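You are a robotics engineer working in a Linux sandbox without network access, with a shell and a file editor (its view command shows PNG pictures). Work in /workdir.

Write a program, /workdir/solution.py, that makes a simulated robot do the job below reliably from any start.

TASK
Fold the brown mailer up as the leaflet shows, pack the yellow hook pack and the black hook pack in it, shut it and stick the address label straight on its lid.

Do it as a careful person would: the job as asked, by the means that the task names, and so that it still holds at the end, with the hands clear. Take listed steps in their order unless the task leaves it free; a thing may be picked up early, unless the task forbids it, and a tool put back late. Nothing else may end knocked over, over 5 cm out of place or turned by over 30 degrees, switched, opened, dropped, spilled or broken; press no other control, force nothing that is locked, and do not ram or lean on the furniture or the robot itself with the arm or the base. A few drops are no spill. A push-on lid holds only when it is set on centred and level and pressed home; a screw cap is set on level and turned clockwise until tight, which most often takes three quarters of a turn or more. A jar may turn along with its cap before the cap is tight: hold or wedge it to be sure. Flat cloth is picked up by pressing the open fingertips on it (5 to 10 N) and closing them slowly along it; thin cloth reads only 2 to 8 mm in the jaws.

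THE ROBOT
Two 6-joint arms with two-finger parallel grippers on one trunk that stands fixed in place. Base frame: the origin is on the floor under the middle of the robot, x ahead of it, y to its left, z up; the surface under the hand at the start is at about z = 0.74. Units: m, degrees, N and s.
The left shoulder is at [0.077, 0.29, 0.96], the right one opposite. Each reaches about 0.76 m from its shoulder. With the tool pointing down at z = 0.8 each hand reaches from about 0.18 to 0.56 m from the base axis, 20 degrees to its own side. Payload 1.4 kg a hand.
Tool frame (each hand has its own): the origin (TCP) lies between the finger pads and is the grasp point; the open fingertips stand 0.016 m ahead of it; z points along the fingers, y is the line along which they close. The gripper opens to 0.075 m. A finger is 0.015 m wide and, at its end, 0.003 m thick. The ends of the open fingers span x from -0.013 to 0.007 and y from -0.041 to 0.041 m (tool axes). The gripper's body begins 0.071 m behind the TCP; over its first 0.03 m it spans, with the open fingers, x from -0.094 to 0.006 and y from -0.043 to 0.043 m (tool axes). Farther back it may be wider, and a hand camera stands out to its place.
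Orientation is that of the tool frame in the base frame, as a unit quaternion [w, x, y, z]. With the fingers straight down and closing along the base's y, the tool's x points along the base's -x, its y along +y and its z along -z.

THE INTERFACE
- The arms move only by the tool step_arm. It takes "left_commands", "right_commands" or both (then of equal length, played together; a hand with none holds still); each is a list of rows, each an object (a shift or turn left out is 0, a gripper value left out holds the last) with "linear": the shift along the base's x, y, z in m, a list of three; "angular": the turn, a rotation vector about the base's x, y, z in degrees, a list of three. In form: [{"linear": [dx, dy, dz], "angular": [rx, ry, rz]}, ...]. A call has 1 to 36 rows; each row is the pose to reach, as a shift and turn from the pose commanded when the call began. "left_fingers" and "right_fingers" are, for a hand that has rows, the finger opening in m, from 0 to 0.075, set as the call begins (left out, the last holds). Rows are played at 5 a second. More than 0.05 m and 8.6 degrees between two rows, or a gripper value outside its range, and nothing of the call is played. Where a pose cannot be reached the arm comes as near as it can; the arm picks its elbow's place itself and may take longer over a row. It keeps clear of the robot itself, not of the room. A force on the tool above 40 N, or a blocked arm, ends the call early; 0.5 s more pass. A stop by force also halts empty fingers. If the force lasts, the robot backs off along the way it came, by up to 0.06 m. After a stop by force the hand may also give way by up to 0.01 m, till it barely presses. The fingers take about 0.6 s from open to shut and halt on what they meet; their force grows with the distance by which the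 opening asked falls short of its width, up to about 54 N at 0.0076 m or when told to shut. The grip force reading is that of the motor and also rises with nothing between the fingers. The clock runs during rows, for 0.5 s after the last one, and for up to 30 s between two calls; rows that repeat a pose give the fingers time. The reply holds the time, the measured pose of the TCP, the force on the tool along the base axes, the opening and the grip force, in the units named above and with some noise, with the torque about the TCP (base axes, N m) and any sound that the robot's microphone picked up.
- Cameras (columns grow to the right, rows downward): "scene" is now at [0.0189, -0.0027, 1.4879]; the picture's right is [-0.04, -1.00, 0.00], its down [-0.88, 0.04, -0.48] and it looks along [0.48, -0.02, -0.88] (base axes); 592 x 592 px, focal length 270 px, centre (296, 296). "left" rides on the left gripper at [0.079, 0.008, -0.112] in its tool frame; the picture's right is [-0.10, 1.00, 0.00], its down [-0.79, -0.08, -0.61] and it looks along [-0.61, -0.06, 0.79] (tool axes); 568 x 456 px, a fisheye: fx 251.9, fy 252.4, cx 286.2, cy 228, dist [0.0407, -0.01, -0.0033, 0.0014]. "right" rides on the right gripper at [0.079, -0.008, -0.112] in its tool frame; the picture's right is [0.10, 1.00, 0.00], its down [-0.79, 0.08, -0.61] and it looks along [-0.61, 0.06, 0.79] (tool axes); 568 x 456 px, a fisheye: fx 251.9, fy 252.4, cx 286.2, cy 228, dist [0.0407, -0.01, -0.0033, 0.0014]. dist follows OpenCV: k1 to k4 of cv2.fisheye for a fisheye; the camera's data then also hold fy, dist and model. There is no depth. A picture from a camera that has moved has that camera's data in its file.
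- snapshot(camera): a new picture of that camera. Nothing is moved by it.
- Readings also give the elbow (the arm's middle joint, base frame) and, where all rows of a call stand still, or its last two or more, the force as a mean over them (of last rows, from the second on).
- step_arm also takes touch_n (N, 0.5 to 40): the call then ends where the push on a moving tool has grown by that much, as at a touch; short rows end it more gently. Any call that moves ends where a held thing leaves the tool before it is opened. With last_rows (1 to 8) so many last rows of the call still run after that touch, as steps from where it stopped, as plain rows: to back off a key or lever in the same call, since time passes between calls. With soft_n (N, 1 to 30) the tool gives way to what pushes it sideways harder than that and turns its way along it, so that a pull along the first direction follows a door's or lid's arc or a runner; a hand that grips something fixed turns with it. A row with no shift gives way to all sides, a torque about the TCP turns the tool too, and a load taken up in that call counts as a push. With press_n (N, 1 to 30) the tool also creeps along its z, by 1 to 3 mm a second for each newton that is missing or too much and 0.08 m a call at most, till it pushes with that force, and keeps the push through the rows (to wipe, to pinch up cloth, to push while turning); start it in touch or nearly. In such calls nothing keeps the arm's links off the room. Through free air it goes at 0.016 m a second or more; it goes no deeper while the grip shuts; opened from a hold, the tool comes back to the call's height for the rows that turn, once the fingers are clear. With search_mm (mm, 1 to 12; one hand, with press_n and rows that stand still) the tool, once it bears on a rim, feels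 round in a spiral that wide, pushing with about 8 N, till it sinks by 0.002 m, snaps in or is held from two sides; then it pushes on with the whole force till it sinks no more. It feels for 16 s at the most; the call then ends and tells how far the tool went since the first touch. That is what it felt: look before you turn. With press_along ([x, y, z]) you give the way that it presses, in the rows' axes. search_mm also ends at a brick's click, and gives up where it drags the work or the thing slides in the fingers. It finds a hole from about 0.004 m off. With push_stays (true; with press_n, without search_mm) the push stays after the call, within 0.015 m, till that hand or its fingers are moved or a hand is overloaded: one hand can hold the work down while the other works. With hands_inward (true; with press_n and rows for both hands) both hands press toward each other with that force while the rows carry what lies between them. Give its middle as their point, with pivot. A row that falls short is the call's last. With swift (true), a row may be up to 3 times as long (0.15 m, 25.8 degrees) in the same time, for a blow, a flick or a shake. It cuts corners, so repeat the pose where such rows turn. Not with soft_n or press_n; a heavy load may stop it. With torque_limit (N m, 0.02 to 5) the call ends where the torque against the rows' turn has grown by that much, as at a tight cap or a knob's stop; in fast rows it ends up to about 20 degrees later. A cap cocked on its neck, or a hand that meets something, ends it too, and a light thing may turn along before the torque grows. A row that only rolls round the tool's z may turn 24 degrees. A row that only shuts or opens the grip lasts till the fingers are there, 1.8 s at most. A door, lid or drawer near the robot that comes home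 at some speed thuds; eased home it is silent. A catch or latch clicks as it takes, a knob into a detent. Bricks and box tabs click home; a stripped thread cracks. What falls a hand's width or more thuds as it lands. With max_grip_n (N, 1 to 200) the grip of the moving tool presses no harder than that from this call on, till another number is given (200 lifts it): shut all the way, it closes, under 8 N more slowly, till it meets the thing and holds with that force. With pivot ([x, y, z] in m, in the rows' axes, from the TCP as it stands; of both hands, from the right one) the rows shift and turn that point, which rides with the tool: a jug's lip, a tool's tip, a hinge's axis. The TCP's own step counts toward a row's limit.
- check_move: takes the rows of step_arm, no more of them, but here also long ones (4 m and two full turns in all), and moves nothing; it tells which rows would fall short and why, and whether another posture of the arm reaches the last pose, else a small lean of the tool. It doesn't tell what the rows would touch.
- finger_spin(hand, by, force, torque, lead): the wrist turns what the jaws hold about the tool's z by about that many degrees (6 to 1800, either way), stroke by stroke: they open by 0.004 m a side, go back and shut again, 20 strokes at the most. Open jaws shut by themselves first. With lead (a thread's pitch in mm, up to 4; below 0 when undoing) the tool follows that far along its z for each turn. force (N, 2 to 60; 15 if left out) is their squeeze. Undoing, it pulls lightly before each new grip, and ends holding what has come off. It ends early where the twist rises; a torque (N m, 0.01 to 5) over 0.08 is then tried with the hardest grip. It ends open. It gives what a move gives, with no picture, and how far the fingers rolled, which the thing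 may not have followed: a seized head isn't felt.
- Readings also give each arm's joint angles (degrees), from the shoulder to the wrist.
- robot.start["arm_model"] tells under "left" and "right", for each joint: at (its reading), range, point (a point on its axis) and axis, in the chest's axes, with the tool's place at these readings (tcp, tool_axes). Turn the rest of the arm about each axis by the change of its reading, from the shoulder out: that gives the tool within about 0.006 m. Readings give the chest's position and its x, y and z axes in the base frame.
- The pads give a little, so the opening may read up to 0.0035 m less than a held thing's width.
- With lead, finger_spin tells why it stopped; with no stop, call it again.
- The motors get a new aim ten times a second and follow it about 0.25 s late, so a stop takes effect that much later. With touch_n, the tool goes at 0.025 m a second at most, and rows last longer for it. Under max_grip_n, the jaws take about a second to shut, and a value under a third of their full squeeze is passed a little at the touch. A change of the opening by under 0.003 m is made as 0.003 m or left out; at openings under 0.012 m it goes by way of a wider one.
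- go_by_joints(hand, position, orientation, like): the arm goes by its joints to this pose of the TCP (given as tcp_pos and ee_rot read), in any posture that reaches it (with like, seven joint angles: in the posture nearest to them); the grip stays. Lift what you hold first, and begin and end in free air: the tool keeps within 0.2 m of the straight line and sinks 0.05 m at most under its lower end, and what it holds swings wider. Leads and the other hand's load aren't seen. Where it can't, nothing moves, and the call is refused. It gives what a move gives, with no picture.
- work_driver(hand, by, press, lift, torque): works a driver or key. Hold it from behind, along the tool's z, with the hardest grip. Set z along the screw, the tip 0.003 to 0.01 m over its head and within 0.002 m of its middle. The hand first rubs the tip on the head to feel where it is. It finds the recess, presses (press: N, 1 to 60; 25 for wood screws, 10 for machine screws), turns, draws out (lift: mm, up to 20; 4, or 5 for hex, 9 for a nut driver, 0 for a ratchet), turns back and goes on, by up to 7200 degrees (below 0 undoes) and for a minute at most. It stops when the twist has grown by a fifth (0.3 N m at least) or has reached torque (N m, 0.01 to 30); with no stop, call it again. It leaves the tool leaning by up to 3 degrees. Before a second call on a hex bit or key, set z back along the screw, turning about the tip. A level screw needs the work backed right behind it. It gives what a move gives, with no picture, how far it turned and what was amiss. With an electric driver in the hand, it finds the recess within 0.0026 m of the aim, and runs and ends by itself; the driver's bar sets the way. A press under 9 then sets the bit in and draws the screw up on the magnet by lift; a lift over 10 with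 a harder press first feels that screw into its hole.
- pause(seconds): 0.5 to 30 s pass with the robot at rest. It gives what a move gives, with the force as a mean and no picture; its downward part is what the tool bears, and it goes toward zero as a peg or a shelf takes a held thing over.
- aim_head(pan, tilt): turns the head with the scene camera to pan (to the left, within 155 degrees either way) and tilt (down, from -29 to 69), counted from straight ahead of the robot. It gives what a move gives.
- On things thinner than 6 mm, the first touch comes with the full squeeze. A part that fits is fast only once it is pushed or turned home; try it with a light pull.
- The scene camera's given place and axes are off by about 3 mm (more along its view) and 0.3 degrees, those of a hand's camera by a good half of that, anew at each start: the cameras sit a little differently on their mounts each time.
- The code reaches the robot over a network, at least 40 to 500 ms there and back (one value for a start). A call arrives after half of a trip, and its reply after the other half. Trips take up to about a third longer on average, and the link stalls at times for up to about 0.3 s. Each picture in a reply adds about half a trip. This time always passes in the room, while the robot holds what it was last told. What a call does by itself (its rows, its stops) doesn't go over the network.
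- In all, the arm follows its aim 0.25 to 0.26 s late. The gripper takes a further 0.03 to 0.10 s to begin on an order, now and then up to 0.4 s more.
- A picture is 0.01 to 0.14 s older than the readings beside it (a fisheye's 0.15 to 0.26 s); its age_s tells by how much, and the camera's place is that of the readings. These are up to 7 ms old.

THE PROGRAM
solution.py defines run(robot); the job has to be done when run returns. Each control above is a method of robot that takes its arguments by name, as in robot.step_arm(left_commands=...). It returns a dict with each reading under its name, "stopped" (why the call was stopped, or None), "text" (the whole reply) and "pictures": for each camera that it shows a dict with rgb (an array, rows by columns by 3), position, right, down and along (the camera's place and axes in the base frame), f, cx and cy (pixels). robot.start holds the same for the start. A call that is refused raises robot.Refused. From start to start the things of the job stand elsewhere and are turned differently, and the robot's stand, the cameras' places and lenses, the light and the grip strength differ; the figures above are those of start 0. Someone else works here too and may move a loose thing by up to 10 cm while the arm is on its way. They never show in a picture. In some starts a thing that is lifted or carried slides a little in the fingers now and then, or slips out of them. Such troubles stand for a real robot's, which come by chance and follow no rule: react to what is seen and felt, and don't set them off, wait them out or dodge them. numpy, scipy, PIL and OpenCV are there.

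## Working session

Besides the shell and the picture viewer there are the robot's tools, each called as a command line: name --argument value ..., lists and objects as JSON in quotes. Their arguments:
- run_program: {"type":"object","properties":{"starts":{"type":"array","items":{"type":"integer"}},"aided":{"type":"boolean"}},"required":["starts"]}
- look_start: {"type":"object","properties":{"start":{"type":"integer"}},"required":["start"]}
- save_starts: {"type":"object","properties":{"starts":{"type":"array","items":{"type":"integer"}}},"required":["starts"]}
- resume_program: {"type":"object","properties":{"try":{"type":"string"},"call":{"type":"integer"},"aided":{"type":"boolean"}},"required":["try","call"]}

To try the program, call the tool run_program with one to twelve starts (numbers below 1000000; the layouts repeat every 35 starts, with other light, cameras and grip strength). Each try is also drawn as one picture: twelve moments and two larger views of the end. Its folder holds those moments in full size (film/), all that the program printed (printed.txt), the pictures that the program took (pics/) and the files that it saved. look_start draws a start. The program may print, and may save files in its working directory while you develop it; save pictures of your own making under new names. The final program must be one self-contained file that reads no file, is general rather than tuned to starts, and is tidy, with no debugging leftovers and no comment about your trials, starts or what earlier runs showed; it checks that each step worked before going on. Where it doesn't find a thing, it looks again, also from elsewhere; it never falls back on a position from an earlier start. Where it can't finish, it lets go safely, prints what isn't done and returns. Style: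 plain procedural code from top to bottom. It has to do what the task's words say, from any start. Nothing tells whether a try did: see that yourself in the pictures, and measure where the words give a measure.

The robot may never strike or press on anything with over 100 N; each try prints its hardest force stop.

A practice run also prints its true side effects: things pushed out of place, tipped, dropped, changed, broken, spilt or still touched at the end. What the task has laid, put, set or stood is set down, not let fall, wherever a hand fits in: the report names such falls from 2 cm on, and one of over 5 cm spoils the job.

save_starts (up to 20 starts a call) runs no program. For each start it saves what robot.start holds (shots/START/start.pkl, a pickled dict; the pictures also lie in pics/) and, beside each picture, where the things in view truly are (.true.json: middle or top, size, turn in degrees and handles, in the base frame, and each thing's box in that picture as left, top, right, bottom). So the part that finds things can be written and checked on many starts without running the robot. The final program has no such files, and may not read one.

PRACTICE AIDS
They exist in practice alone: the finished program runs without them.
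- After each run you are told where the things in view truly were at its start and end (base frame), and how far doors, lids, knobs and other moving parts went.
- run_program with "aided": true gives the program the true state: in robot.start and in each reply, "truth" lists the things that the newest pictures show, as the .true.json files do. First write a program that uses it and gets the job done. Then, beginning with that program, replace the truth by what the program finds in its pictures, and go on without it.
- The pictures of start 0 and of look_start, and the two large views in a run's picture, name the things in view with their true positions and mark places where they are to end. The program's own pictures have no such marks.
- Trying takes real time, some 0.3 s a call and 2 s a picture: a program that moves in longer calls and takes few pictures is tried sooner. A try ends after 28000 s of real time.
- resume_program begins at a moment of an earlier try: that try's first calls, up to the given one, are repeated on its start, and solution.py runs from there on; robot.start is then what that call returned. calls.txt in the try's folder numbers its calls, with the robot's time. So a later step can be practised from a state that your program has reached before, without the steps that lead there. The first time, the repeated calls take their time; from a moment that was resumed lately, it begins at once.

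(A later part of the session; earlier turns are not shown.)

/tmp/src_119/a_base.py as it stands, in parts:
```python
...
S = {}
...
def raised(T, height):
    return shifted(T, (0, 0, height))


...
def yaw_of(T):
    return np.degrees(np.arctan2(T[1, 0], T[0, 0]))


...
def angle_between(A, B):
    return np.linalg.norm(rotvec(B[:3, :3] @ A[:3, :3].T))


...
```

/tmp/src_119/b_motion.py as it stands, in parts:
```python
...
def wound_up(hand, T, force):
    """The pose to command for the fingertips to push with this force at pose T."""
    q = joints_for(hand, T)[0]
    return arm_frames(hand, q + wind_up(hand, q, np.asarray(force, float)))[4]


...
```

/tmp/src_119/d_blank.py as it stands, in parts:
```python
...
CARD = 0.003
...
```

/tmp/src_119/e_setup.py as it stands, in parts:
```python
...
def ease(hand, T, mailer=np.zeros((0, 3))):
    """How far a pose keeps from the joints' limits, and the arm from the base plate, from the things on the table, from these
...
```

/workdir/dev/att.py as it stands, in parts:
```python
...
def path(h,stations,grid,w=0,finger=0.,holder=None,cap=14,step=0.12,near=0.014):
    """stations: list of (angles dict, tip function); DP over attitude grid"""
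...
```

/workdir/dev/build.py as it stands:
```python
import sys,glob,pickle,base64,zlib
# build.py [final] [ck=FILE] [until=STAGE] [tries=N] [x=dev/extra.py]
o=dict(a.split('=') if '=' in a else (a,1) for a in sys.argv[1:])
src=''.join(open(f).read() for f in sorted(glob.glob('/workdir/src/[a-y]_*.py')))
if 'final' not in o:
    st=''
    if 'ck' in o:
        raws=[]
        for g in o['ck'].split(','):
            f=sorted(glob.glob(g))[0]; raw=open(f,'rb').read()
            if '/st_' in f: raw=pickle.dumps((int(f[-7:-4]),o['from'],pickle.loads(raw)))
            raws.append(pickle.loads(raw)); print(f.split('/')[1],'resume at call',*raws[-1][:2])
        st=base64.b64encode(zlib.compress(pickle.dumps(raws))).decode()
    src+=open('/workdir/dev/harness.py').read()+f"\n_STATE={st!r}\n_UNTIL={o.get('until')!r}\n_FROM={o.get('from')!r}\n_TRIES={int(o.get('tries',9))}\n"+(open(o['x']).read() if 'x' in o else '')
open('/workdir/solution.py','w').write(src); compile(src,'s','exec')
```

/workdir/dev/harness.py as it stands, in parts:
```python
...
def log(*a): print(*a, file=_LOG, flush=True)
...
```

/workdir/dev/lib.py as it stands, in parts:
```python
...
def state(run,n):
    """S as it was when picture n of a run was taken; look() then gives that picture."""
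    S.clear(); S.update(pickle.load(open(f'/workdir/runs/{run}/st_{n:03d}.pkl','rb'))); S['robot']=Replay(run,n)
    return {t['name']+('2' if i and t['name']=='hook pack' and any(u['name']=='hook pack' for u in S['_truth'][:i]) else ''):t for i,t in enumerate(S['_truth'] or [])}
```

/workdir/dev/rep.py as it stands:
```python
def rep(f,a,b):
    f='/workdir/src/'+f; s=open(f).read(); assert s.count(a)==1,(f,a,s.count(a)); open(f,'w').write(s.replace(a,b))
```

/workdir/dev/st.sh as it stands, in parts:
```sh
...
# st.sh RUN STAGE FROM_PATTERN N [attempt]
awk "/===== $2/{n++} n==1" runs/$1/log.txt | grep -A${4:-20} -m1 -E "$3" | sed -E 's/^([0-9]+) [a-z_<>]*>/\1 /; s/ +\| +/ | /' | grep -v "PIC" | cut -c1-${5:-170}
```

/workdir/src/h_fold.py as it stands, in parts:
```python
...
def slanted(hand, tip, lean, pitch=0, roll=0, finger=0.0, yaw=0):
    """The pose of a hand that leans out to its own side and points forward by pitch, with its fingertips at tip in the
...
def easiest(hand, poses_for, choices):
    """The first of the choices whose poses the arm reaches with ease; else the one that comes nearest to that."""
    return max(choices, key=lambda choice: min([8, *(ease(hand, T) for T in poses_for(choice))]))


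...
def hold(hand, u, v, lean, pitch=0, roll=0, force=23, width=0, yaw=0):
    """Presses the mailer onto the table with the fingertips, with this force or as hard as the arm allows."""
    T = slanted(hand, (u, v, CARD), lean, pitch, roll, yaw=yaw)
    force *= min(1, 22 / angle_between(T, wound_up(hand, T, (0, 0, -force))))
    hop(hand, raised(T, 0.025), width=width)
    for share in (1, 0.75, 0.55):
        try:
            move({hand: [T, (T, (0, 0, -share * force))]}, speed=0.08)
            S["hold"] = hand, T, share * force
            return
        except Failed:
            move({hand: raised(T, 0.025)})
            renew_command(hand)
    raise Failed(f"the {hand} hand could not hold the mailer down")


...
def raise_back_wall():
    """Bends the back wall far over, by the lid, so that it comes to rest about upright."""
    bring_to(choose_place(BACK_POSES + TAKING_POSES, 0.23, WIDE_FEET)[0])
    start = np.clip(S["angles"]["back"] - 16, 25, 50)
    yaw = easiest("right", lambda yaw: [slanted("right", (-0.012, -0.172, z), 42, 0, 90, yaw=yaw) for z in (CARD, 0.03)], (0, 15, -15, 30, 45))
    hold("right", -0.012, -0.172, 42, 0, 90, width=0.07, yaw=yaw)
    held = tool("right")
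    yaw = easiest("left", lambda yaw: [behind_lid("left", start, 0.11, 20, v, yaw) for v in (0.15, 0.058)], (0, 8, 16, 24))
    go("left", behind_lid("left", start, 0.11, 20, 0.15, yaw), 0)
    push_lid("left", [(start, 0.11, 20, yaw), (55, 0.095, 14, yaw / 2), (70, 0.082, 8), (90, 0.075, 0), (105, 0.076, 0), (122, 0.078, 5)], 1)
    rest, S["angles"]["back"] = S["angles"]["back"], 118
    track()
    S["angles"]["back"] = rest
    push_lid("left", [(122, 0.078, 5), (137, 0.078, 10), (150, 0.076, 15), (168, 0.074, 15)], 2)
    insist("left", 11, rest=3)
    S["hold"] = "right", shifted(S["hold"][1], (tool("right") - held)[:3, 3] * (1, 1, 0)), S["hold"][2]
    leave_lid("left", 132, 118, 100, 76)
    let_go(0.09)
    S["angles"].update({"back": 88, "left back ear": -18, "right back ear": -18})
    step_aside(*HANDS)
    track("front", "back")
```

run_program --starts '[102,105,103]' --aided true

```text
start 102: the program crashed; ended at 397 s after 188 calls; force stops 0; side effects: none; picture: runs/120_start102/film.png
truly, at the start (base frame, m): brown mailer middle [0.297, 0.084, 0.741], turned -82.0 degrees; hook pack middle [0.408, 0.446, 0.749], turned -120.0 degrees; brown mailer inside top [0.301, 0.084, 0.743], turned -82.0 degrees; hook pack middle [0.569, 0.3, 0.749], turned -19.0 degrees; address label middle [0.448, -0.272, 0.815], turned -123.0 degrees; brown mailer right outer wall middle [0.312, -0.034, 0.741], turned to -0.0 degrees (shut 90.0, open 0.0); brown mailer right wall top middle [0.317, -0.068, 0.741], turned to 0.0 degrees (shut 90.0, open 0.0); brown mailer right front ear middle [0.226, -0.037, 0.741], turned to -0.0 degrees (shut 90.0, open 0.0); brown mailer right inner wall middle [0.321, -0.101, 0.741], turned to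 0.0 degrees (shut 90.0, open 0.0); brown mailer right back ear middle [0.396, -0.014, 0.741], turned to 0.0 degrees (shut 90.0, open 0.0); brown mailer front wall middle [0.211, 0.072, 0.741], turned to 0.0 degrees (shut 90.0, open 0.0); brown mailer left wall top middle [0.276, 0.235, 0.741], turned to 0.0 degrees (shut 90.0, open 0.0); brown mailer left inner wall middle [0.272, 0.268, 0.741], turned to 0.0 degrees (shut 90.0, open 0.0); brown mailer left outer wall middle [0.281, 0.202, 0.741], turned to -0.0 degrees (shut 90.0, open 0.0); brown mailer left back ear middle [0.367, 0.204, 0.741], turned to 0.0 degrees (shut 90.0, open 0.0); brown mailer back wall middle [0.383, 0.095, 0.741], turned to -0.0 degrees (shut 90.0, open 0.0)
truly, at the end (base frame, m): brown mailer middle [0.393, 0.069, 0.741], turned -87.0 degrees; hook pack middle [0.408, 0.446, 0.749], turned -120.0 degrees; brown mailer inside top [0.397, 0.069, 0.743], turned -87.0 degrees; hook pack middle [0.569, 0.3, 0.749], turned -19.0 degrees; address label middle [0.448, -0.272, 0.815], turned -123.0 degrees; brown mailer left lid wing middle [0.447, 0.171, 0.858], turned to 2.6 degrees (shut 90.0, open 0.0); brown mailer right lid wing middle [0.456, -0.028, 0.858], turned to 2.2 degrees (shut 90.0, open 0.0); brown mailer right inner wall middle [0.402, -0.117, 0.743], turned to 0.2 degrees (shut 90.0, open 0.0); brown mailer left wall top middle [0.389, 0.154, 0.803], turned to 88.8 degrees (shut 90.0, open 0.0); brown mailer right wall top middle [0.4, -0.084, 0.742], turned to 1.1 degrees (shut 90.0, open 0.0); brown mailer right front ear middle [0.352, -0.041, 0.77], turned to 24.8 degrees (shut 90.0, open 0.0); brown mailer right back ear middle [0.458, -0.038, 0.771], turned to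 -4.9 degrees (shut 90.0, open 0.0); brown mailer left outer wall middle [0.389, 0.157, 0.772], turned to 89.5 degrees (shut 90.0, open 0.0); brown mailer right outer wall middle [0.398, -0.05, 0.742], turned to 0.5 degrees (shut 90.0, open 0.0); brown mailer left inner wall middle [0.389, 0.15, 0.773], turned to 90.6 degrees (shut 90.0, open 0.0); brown mailer left front ear middle [0.358, 0.152, 0.77], turned to 89.5 degrees (shut 90.0, open 0.0)
truly, parts that move: brown mailer right outer wall turns from 90 (shut) to 0 (open) degrees: -0 at the start, -0 to 4.8 on the way, 0.5 at the end; brown mailer right wall top turns from 90 (shut) to 0 (open) degrees: 0 at the start, -0.3 to 1.8 on the way, 1.1 at the end; brown mailer right front ear turns from 90 (shut) to 0 (open) degrees: -0 at the start, -0 to 48.5 on the way, 24.8 at the end; brown mailer right inner wall turns from 90 (shut) to 0 (open) degrees: 0 at the start, 0 to 0.5 on the way, 0.2 at the end; brown mailer right back ear turns from 90 (shut) to 0 (open) degrees: 0 at the start, -17.1 to 0.6 on the way, -4.9 at the end; brown mailer front wall turns from 90 (shut) to 0 (open) degrees: 0 at the start, 0 to 95.4 on the way, 91 at the end; brown mailer left wall top turns from 90 (shut) to 0 (open) degrees: 0 at the start, -0.2 to 88.8 on the way, 88.8 at the end; brown mailer left inner wall turns from 90 (shut) to 0 (open) degrees: 0 at the start, -0.1 to 123.2 on the way, 90.6 at the end
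Traceback (most recent call last):
  File "solution.py", line 2197, in run
    try: _run(robot)
         ~~~~^^^^^^^
  File "solution.py", line 2102, in run
    keep_trying(*steps[0][1:])
    ~~~~~~~~~~~^^^^^^^^^^^^^^^
  File "solution.py", line 2181, in keep_trying
    if name == _UNTIL: checkpoint(name); _LOG.flush(); raise RuntimeError('partial test build: stopped on purpose')
                                                       ^^^^^^^^^^^^^^^^^^^^^^^^^^^^^^^^^^^^^^^^^^^^^^^^^^^^^^^^^^^^
RuntimeError: partial test build: stopped on purpose

start 105: the program crashed; ended at 401 s after 188 calls; force stops 0; side effects: none; picture: runs/120_start105/film.png
truly, at the start (base frame, m): brown mailer middle [0.391, 0.018, 0.741], turned -100.0 degrees; hook pack middle [0.32, 0.259, 0.749], turned -74.0 degrees; brown mailer inside top [0.395, 0.017, 0.743], turned -100.0 degrees; hook pack middle [0.467, 0.33, 0.749], turned 12.0 degrees; address label middle [0.5, -0.372, 0.815], turned -109.0 degrees; brown mailer right front ear middle [0.287, -0.075, 0.741], turned to -0.0 degrees (shut 90.0, open 0.0); brown mailer front wall middle [0.306, 0.033, 0.741], turned to 0.0 degrees (shut 90.0, open 0.0); brown mailer right outer wall middle [0.37, -0.099, 0.741], turned to -0.0 degrees (shut 90.0, open 0.0); brown mailer right wall top middle [0.364, -0.133, 0.741], turned to 0.0 degrees (shut 90.0, open 0.0); brown mailer left front ear middle [0.327, 0.141, 0.741], turned to -0.0 degrees (shut 90.0, open 0.0); brown mailer right inner wall middle [0.358, -0.165, 0.741], turned to 0.0 degrees (shut 90.0, open 0.0); brown mailer left wall top middle [0.419, 0.168, 0.741], turned to 0.0 degrees (shut 90.0, open 0.0); brown mailer left outer wall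 middle [0.413, 0.135, 0.741], turned to -0.0 degrees (shut 90.0, open 0.0); brown mailer left inner wall middle [0.425, 0.201, 0.741], turned to 0.0 degrees (shut 90.0, open 0.0); brown mailer right back ear middle [0.456, -0.106, 0.741], turned to 0.0 degrees (shut 90.0, open 0.0); brown mailer back wall middle [0.477, 0.002, 0.741], turned to -0.0 degrees (shut 90.0, open 0.0)
truly, at the end (base frame, m): brown mailer middle [0.475, -0.012, 0.741], turned -93.0 degrees; hook pack middle [0.32, 0.259, 0.749], turned -74.0 degrees; brown mailer inside top [0.479, -0.012, 0.743], turned -93.0 degrees; hook pack middle [0.467, 0.33, 0.749], turned 12.0 degrees; address label middle [0.5, -0.372, 0.815], turned -109.0 degrees; door lever middle [0.089, 0.464, 1.021], turned to -0.0 degrees (shut 0.0, open 40.0)
truly, parts that move: brown mailer right front ear turns from 90 (shut) to 0 (open) degrees: -0 at the start, -0 to 47.2 on the way, 24.2 at the end; brown mailer front wall turns from 90 (shut) to 0 (open) degrees: 0 at the start, 0 to 95.5 on the way, 89.7 at the end; brown mailer right outer wall turns from 90 (shut) to 0 (open) degrees: -0 at the start, -0 to 2.4 on the way, 0.3 at the end; brown mailer right wall top turns from 90 (shut) to 0 (open) degrees: 0 at the start, -0.4 to 4.1 on the way, 1.1 at the end; brown mailer left front ear turns from 90 (shut) to 0 (open) degrees: -0 at the start, -0 to 172 on the way, 89.5 at the end; brown mailer right inner wall turns from 90 (shut) to 0 (open) degrees: 0 at the start, 0 to 0.6 on the way, 0.6 at the end; brown mailer left wall top turns from 90 (shut) to 0 (open) degrees: 0 at the start, 0 to 82.4 on the way, 82.2 at the end; brown mailer left outer wall turns from 90 (shut) to 0 (open) degrees: -0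 at the start, -0.6 to 90.5 on the way, 89.6 at the end
[176] fold_side_left F=90 B=88 lfe=90 rfe=24 lbe=90 lo=90 lt=82 li=97 rt=1 lw=2
Setback: a move was cut short: stopped in row 3 (left hand): the arm was blocked; the commanded pose is now the measured one.
Traceback (most recent call last):
  File "solution.py", line 2197, in run
    try: _run(robot)
         ~~~~^^^^^^^
  File "solution.py", line 2102, in run
    keep_trying(*steps[0][1:])
    ~~~~~~~~~~~^^^^^^^^^^^^^^^
  File "solution.py", line 2181, in keep_trying
    if name == _UNTIL: checkpoint(name); _LOG.flush(); raise RuntimeError('partial test build: stopped on purpose')
                                                       ^^^^^^^^^^^^^^^^^^^^^^^^^^^^^^^^^^^^^^^^^^^^^^^^^^^^^^^^^^^^
RuntimeError: partial test build: stopped on purpose

start 103: the program ran to its end; ended at 325 s after 147 calls; force stops 0; side effects: none; picture: runs/120_start103/film.png
truly, at the start (base frame, m): brown mailer middle [0.314, 0.05, 0.741], turned -96.0 degrees; hook pack middle [0.34, 0.413, 0.749], turned -6.0 degrees; brown mailer inside top [0.318, 0.05, 0.743], turned -96.0 degrees; hook pack middle [0.549, 0.283, 0.749], turned -3.0 degrees; address label middle [0.334, -0.346, 0.815], turned -56.0 degrees; brown mailer left wall top middle [0.332, 0.202, 0.741], turned to 0.0 degrees (shut 90.0, open 0.0); brown mailer left inner wall middle [0.335, 0.235, 0.741], turned to 0.0 degrees (shut 90.0, open 0.0); brown mailer right outer wall middle [0.301, -0.068, 0.741], turned to -0.0 degrees (shut 90.0, open 0.0); brown mailer left outer wall middle [0.328, 0.168, 0.741], turned to -0.0 degrees (shut 90.0, open 0.0); brown mailer right front ear middle [0.217, -0.049, 0.741], turned to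 -0.0 degrees (shut 90.0, open 0.0); brown mailer right wall top middle [0.297, -0.102, 0.741], turned to 0.0 degrees (shut 90.0, open 0.0); brown mailer front wall middle [0.228, 0.06, 0.741], turned to 0.0 degrees (shut 90.0, open 0.0); brown mailer left back ear middle [0.412, 0.15, 0.741], turned to 0.0 degrees (shut 90.0, open 0.0); brown mailer right inner wall middle [0.294, -0.135, 0.741], turned to 0.0 degrees (shut 90.0, open 0.0); brown mailer left front ear middle [0.242, 0.169, 0.741], turned to -0.0 degrees (shut 90.0, open 0.0); brown mailer right back ear middle [0.387, -0.069, 0.741], turned to 0.0 degrees (shut 90.0, open 0.0)
truly, at the end (base frame, m): brown mailer middle [0.271, 0.028, 0.742], turned -67.0 degrees; hook pack middle [0.34, 0.413, 0.749], turned -6.0 degrees; brown mailer inside top [0.274, 0.03, 0.743], turned -67.0 degrees; hook pack middle [0.549, 0.283, 0.749], turned -3.0 degrees; address label middle [0.334, -0.346, 0.815], turned -56.0 degrees; brown mailer right front ear middle [0.25, -0.097, 0.771], turned to 24.2 degrees (shut 90.0, open 0.0); brown mailer front wall middle [0.201, -0.001, 0.765], turned to 50.2 degrees (shut 90.0, open 0.0); brown mailer right outer wall middle [0.316, -0.082, 0.742], turned to -0.2 degrees (shut 90.0, open 0.0); brown mailer right wall top middle [0.329, -0.113, 0.741], turned to 0.2 degrees (shut 90.0, open 0.0); brown mailer right back ear middle [0.371, -0.049, 0.77], turned to -0.4 degrees (shut 90.0, open 0.0); brown mailer right inner wall middle [0.342, -0.144, 0.742], turned to 0.2 degrees (shut 90.0, open 0.0); brown mailer back wall middle [0.329, 0.052, 0.772], turned to 77.4 degrees (shut 90.0, open 0.0); brown mailer right lid wing middle [0.383, -0.033, 0.856], turned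 to 1.2 degrees (shut 90.0, open 0.0); brown mailer lid middle [0.345, 0.059, 0.855], turned to 1.2 degrees (shut 90.0, open 0.0); brown mailer left front ear middle [0.159, 0.101, 0.764], turned to 0.0 degrees (shut 90.0, open 0.0); brown mailer left outer wall middle [0.225, 0.138, 0.742], turned to 0.2 degrees (shut 90.0, open 0.0)
truly, parts that move: brown mailer left wall top turns from 90 (shut) to 0 (open) degrees: 0 at the start, 0 to 0.1 on the way, 0.1 at the end; brown mailer left inner wall turns from 90 (shut) to 0 (open) degrees: 0 at the start, 0 to 0 on the way, -0 at the end; brown mailer right outer wall turns from 90 (shut) to 0 (open) degrees: -0 at the start, -0.5 to 0.9 on the way, -0.2 at the end; brown mailer left outer wall turns from 90 (shut) to 0 (open) degrees: -0 at the start, -0.1 to 1.2 on the way, 0.2 at the end; brown mailer right front ear turns from 90 (shut) to 0 (open) degrees: -0 at the start, -0 to 47.8 on the way, 24.2 at the end; brown mailer right wall top turns from 90 (shut) to 0 (open) degrees: 0 at the start, -0.2 to 0.2 on the way, 0.2 at the end; brown mailer front wall turns from 90 (shut) to 0 (open) degrees: 0 at the start, 0 to 95.6 on the way, 50.2 at the end; brown mailer left back ear turns from 90 (shut) to 0 (open) degrees: 0 at the start, -11.2 to 1.3 on the way, -0.7 at the end
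[131] fold_side_left F=50 B=77 T=1 rfe=24 lbe=-1 lw=9 rw=1
Setback: a move was cut short: the pose is out of reach.
[146] fold_side_left F=50 B=77 Lid=1 rfe=24 rw=1
Failed('a move was cut short: the pose is out of reach')
calls 147 t=325 F=50 B=77 Lid=1 rfe=24 rw=1
```

```bash
cd /workdir; grep -v PIC runs/120_start103/log.txt | awk '($1+0>=112 && $1+0<=116) || ($1+0>=126 && $1+0<=133)' | sed -E 's/^([0-9]+) [a-z_<>]*>/\1 /; s/out of reach, approached as far as the arm can//' | cut -c1-215; echo; for r in 102 105; do echo -n "$r: "; awk '/===== fold_side_left/{on=1} on' runs/120_start$r/log.txt | grep -E "[ |]B=|click" | grep -v "=====\|FAILED" | sed -E 's/^([0-9]+) [a-z_<>]*>([a-z_]*) .*[ |](B=[-0-9]+).*/\2 \3/; s/^([0-9]+) [a-z_<>]*>([a-z_]*) .*click.*/\2 CLICK/' | cut -c1-30| tr '\n' ';'; echo; done
```

```text
112 travel R(-12,-172,28)d(-1,-0,-1)F(-2,-1,4)w70.2 |  box-2,+8,-0
113 hold R(-12,-172,3)d(4,5,7)F(-2,-0,18)w70.0 |  box-2,+8,-0 !! right hand : row 6 (row 6: the arm would meet the robot's body; short by 0.026 m and 5.0 degrees)
114 hold R(-12,-172,28)d(19,15,11)F(-0,-0,-4)w70.2 |  box-3,+8,-0
115 renew_command
116 hold R(-12,-172,3)d(1,4,4)F(-2,-2,17)w70.0 |  box-3,+8,-0 !! right hand : row 6 (row 6: the arm would meet the robot's body; short by 0.019 m and 4.0 degrees)
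126 leave_lid L(83,150,81)d(-0,-0,0)F(-7,-3,1)w0.0 R(-5,-172,3)d(5,4,2)F(2,2,8)w70.0 | B=77 box-92,+5,+32
127 let_go R(-5,-172,93)d(-0,-1,1)F(-0,1,-4)w70.2 |  box-92,+5,+32
128 travel L(-0,210,130)d(0,0,-0)F(4,2,0)w0.0 R(0,-210,130)d(0,-1,-2)F(-2,-1,-0)w70.2 |  box-92,+5,+32
130 travel R(-74,-71,71)d(-1,-1,-1)F(-0,-2,3)w74.2 |  box+3,+7,+0
131 pinch R(-70,-42,31)d(-3,-20,25)F(-1,-1,2)w74.2 |  box+3,+7,+0 !! right hand : row 2 (row 2: the arm would meet the robot's body; short by 0.016 m and 0.0 degrees)
132 clear_hands L(188,134,130)d(-0,0,-0)F(3,-0,0)w0.0 |  box+3,+7,+0
133 grip L(188,134,130)d(0,0,0)F(1,-1,0)w20.0 |  box+3,+7,+0

102: pinch B=81;grip B=77;hold_front_wall B=73;bend B=60;push_lid B=92;leave_lid B=76;insist B=78;right_both_walls B=81;push_lid B=91;grip B=84;grip CLICK;press_home B=88;
105: grip B=73;hold_front_wall B=68;bend B=59;push_lid B=92;leave_lid B=78;right_both_walls B=80;push_lid B=91;press_home B=89;press_home B=87;grip CLICK;
```

```bash
cd /workdir && sed -n '/^def ease/,/^def /p;/^def body_room/,/^def /p' src/*.py | grep -v '^$' | head -34 | cut -c1-175; cat > /tmp/t2.py <<'EOF'
exec(open('dev/lib.py').read())
import os
for run in ['120_start103']+['119_start%d'%n for n in (100,101,102,104,106,107,108,110,111)]:
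    L=open(f'runs/{run}/log.txt').read().split('\n')
    k=[int(l.split()[0]) for l in L if 'raise_back_wall>hold' in l][0]
    n=max(n for n in (int(os.path.basename(f)[3:6]) for f in glob.glob(f'runs/{run}/st_*.pkl')) if n<=k)
    state(run,n); out=[]
    for yaw in (0,15,-15,30,45):
        T=slanted("right",(-0.012,-0.172,CARD),42,0,90,yaw=yaw); f=23*min(1,22/angle_between(T,wound_up('right',T,(0,0,-23)))); W=wound_up('right',T,(0,0,-f))
        out.append('%d/%d'%(ease('right',T),ease('right',W)))
    print(run[-3:],np.round(S['box'][:2,3]*1000),round(yaw_of(S['box'])),*out)
EOF
python3 /tmp/t2.py
```

```text
def ease(hand, T, mailer=np.zeros((0, 3))):
    """How far a pose keeps from the joints' limits, and the arm from the base plate, from the things on the table, from these
    points of the mailer and from the table's left end, where a wall may stand; in degrees, or steps of 2 mm. Below 0 it is not to be had."""
    read, margin = motor_joints(hand, T)
    q = joints_for(hand, T)[0]
    (centres, radii), (thought, _) = arm_balls(hand, q), arm_balls(hand, read)
    x, y, _ = (apply(inv(S["table"]), centres[4:]) + np.r_[S["table size"] * (1, -1), 0]).T
    wall = np.minimum(-y, np.hypot((x - 0.04).clip(0), (-0.09 - y).clip(0))) - np.r_[0.098, radii[5:] + 0.018]
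    centres, radii = np.vstack([apply(T, OPEN_JAWS), centres[10:]]), np.r_[0.028, 0.028, radii[10:]]
    thought = np.vstack([apply(arm_frames(hand, read)[4], OPEN_JAWS), thought[10:]])
    plate = (np.stack([centres, thought]) * (1, SIDE[hand], 1) - PLATE).max(2) - np.r_[0.04, 0.04, 0.8 * radii[2:]]
    things, card = gaps(centres[:-2], S["obstacles"]) - radii[:-2], gaps(centres, mailer) - radii
    return min(margin, 500 * min(plate.min(), wall.min(), things.min(), card.min()))
def gaps(centres, tops):
103 [362.   7.] -11 -5/3 12/-6 -12/-7 12/-22 1/-33
100 [441. -70.] -3 26/27 45/45 8/8 39/36 32/22
101 [376. -30.] -3 31/29 36/21 12/12 29/6 23/-7
102 [380.  27.] -5 13/19 17/15 -3/8 21/1 18/-10
104 [395.  53.] 0 23/24 26/34 17/9 32/23 32/10
106 [401. -23.] 1 29/29 45/41 10/9 36/29 29/13
107 [384.  44.] -5 32/28 34/20 28/24 28/8 25/-3
108 [380.  74.] -3 0/14 17/21 -10/2 21/10 26/-1
110 [383.  79.] -1 13/16 19/26 -1/7 22/17 27/3
111 [389.  70.] -2 3/14 19/26 -12/1 21/19 26/6
```

```bash
cd /workdir && grep -n "^def easiest" -A4 src/*.py | cut -d- -f3- | cut -c1-170; cat > /tmp/t2.py <<'EOF'
exec(open('dev/lib.py').read())
state('120_start103',111)
for u in (-0.012,0.01,0.025):
    out=[]
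    for yaw in (0,5,10,15,22):
        T=slanted("right",(u,-0.172,CARD),42,0,90,yaw=yaw); f=23*min(1,22/angle_between(T,wound_up('right',T,(0,0,-23)))); W=wound_up('right',T,(0,0,-f))
        out.append('%d/%d/%d'%(ease('right',T),ease('right',raised(T,0.027)),ease('right',W)))
    print(u,round(f),*out)
EOF
python3 /tmp/t2.py
```

```text
src/h_fold.py:15:def easiest(hand, poses_for, choices):
    """The first of the choices whose poses the arm reaches with ease; else the one that comes nearest to that."""
    return max(choices, key=lambda choice: min([8, *(ease(hand, T) for T in poses_for(choice))]))


-0.012 19 -5/-5/3 0/0/0 5/5/-2 12/12/-6 14/15/-14
0.01 19 -14/-14/5 -8/-8/8 -3/-3/7 1/1/3 10/10/-4
0.025 19 -12/-12/-1 -13/-13/3 -9/-9/5 -3/-3/7 4/4/2
```

```bash
cd /workdir && cat > /tmp/e.py <<'EOF'
exec(open('dev/rep.py').read())
rep('h_fold.py','''    yaw = easiest("right", lambda yaw: [slanted("right", (-0.012, -0.172, z), 42, 0, 90, yaw=yaw) for z in (CARD, 0.03)], (0, 15, -15, 30, 45))
    hold("right", -0.012, -0.172, 42, 0, 90, width=0.07, yaw=yaw)
''','''    holding = lambda u, yaw: slanted("right", (u, -0.172, CARD), 42, 0, 90, yaw=yaw)
    u, yaw = easiest("right", lambda way: [holding(*way), raised(holding(*way), 0.027), wound_up("right", holding(*way), (0, 0, -20))],
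                     list(itertools.product((-0.012, 0.005, 0.02), (0, 8, 15, 22, -15, 30, 45))))
    hold("right", u, -0.172, 42, 0, 90, width=0.07, yaw=yaw)
''')
rep('h_fold.py','(1, 0.75, 0.55)','(1, 0.8, 0.65)')
EOF
python3 /tmp/e.py && python3 dev/build.py final && export OMP_NUM_THREADS=1 OPENBLAS_NUM_THREADS=1 && python3 dev/smoke.py 2>&1 | tail -2; LIM=-3 python3 dev/dry2.py 33 2>&1 | tail -4 | cut -c1-120; python3 - <<'EOF'
import ast,re
s=open('/workdir/solution.py').read(); t=ast.parse(s)
names=[n.name for n in t.body if isinstance(n,(ast.FunctionDef,ast.ClassDef))]+[x.id for n in t.body if isinstance(n,ast.Assign) for g in n.targets for x in ast.walk(g) if isinstance(x,ast.Name)]
print('unused',[n for n in names if len(re.findall(r'\b'+n+r'\b',s))<2], 'io',re.findall(r'open\(|pickle|imread|imwrite|truth',s), 'words',re.findall(r'(?i)\b(trial|debug|start \d+|run \d+)\b',s))
EOF
```

```text
survey ok [0.35479318 0.13558204] [0.3175 0.48  ] False
make_ready: the blank could not be slid to its place
33 d(35,5,11)(36,0,-12)(41,4,4)(38,11,10)(40,4,2)
    -6 plate r stick_label:stick_label>lay_label (-124, -425, 106)
unused [] io [] words []
```

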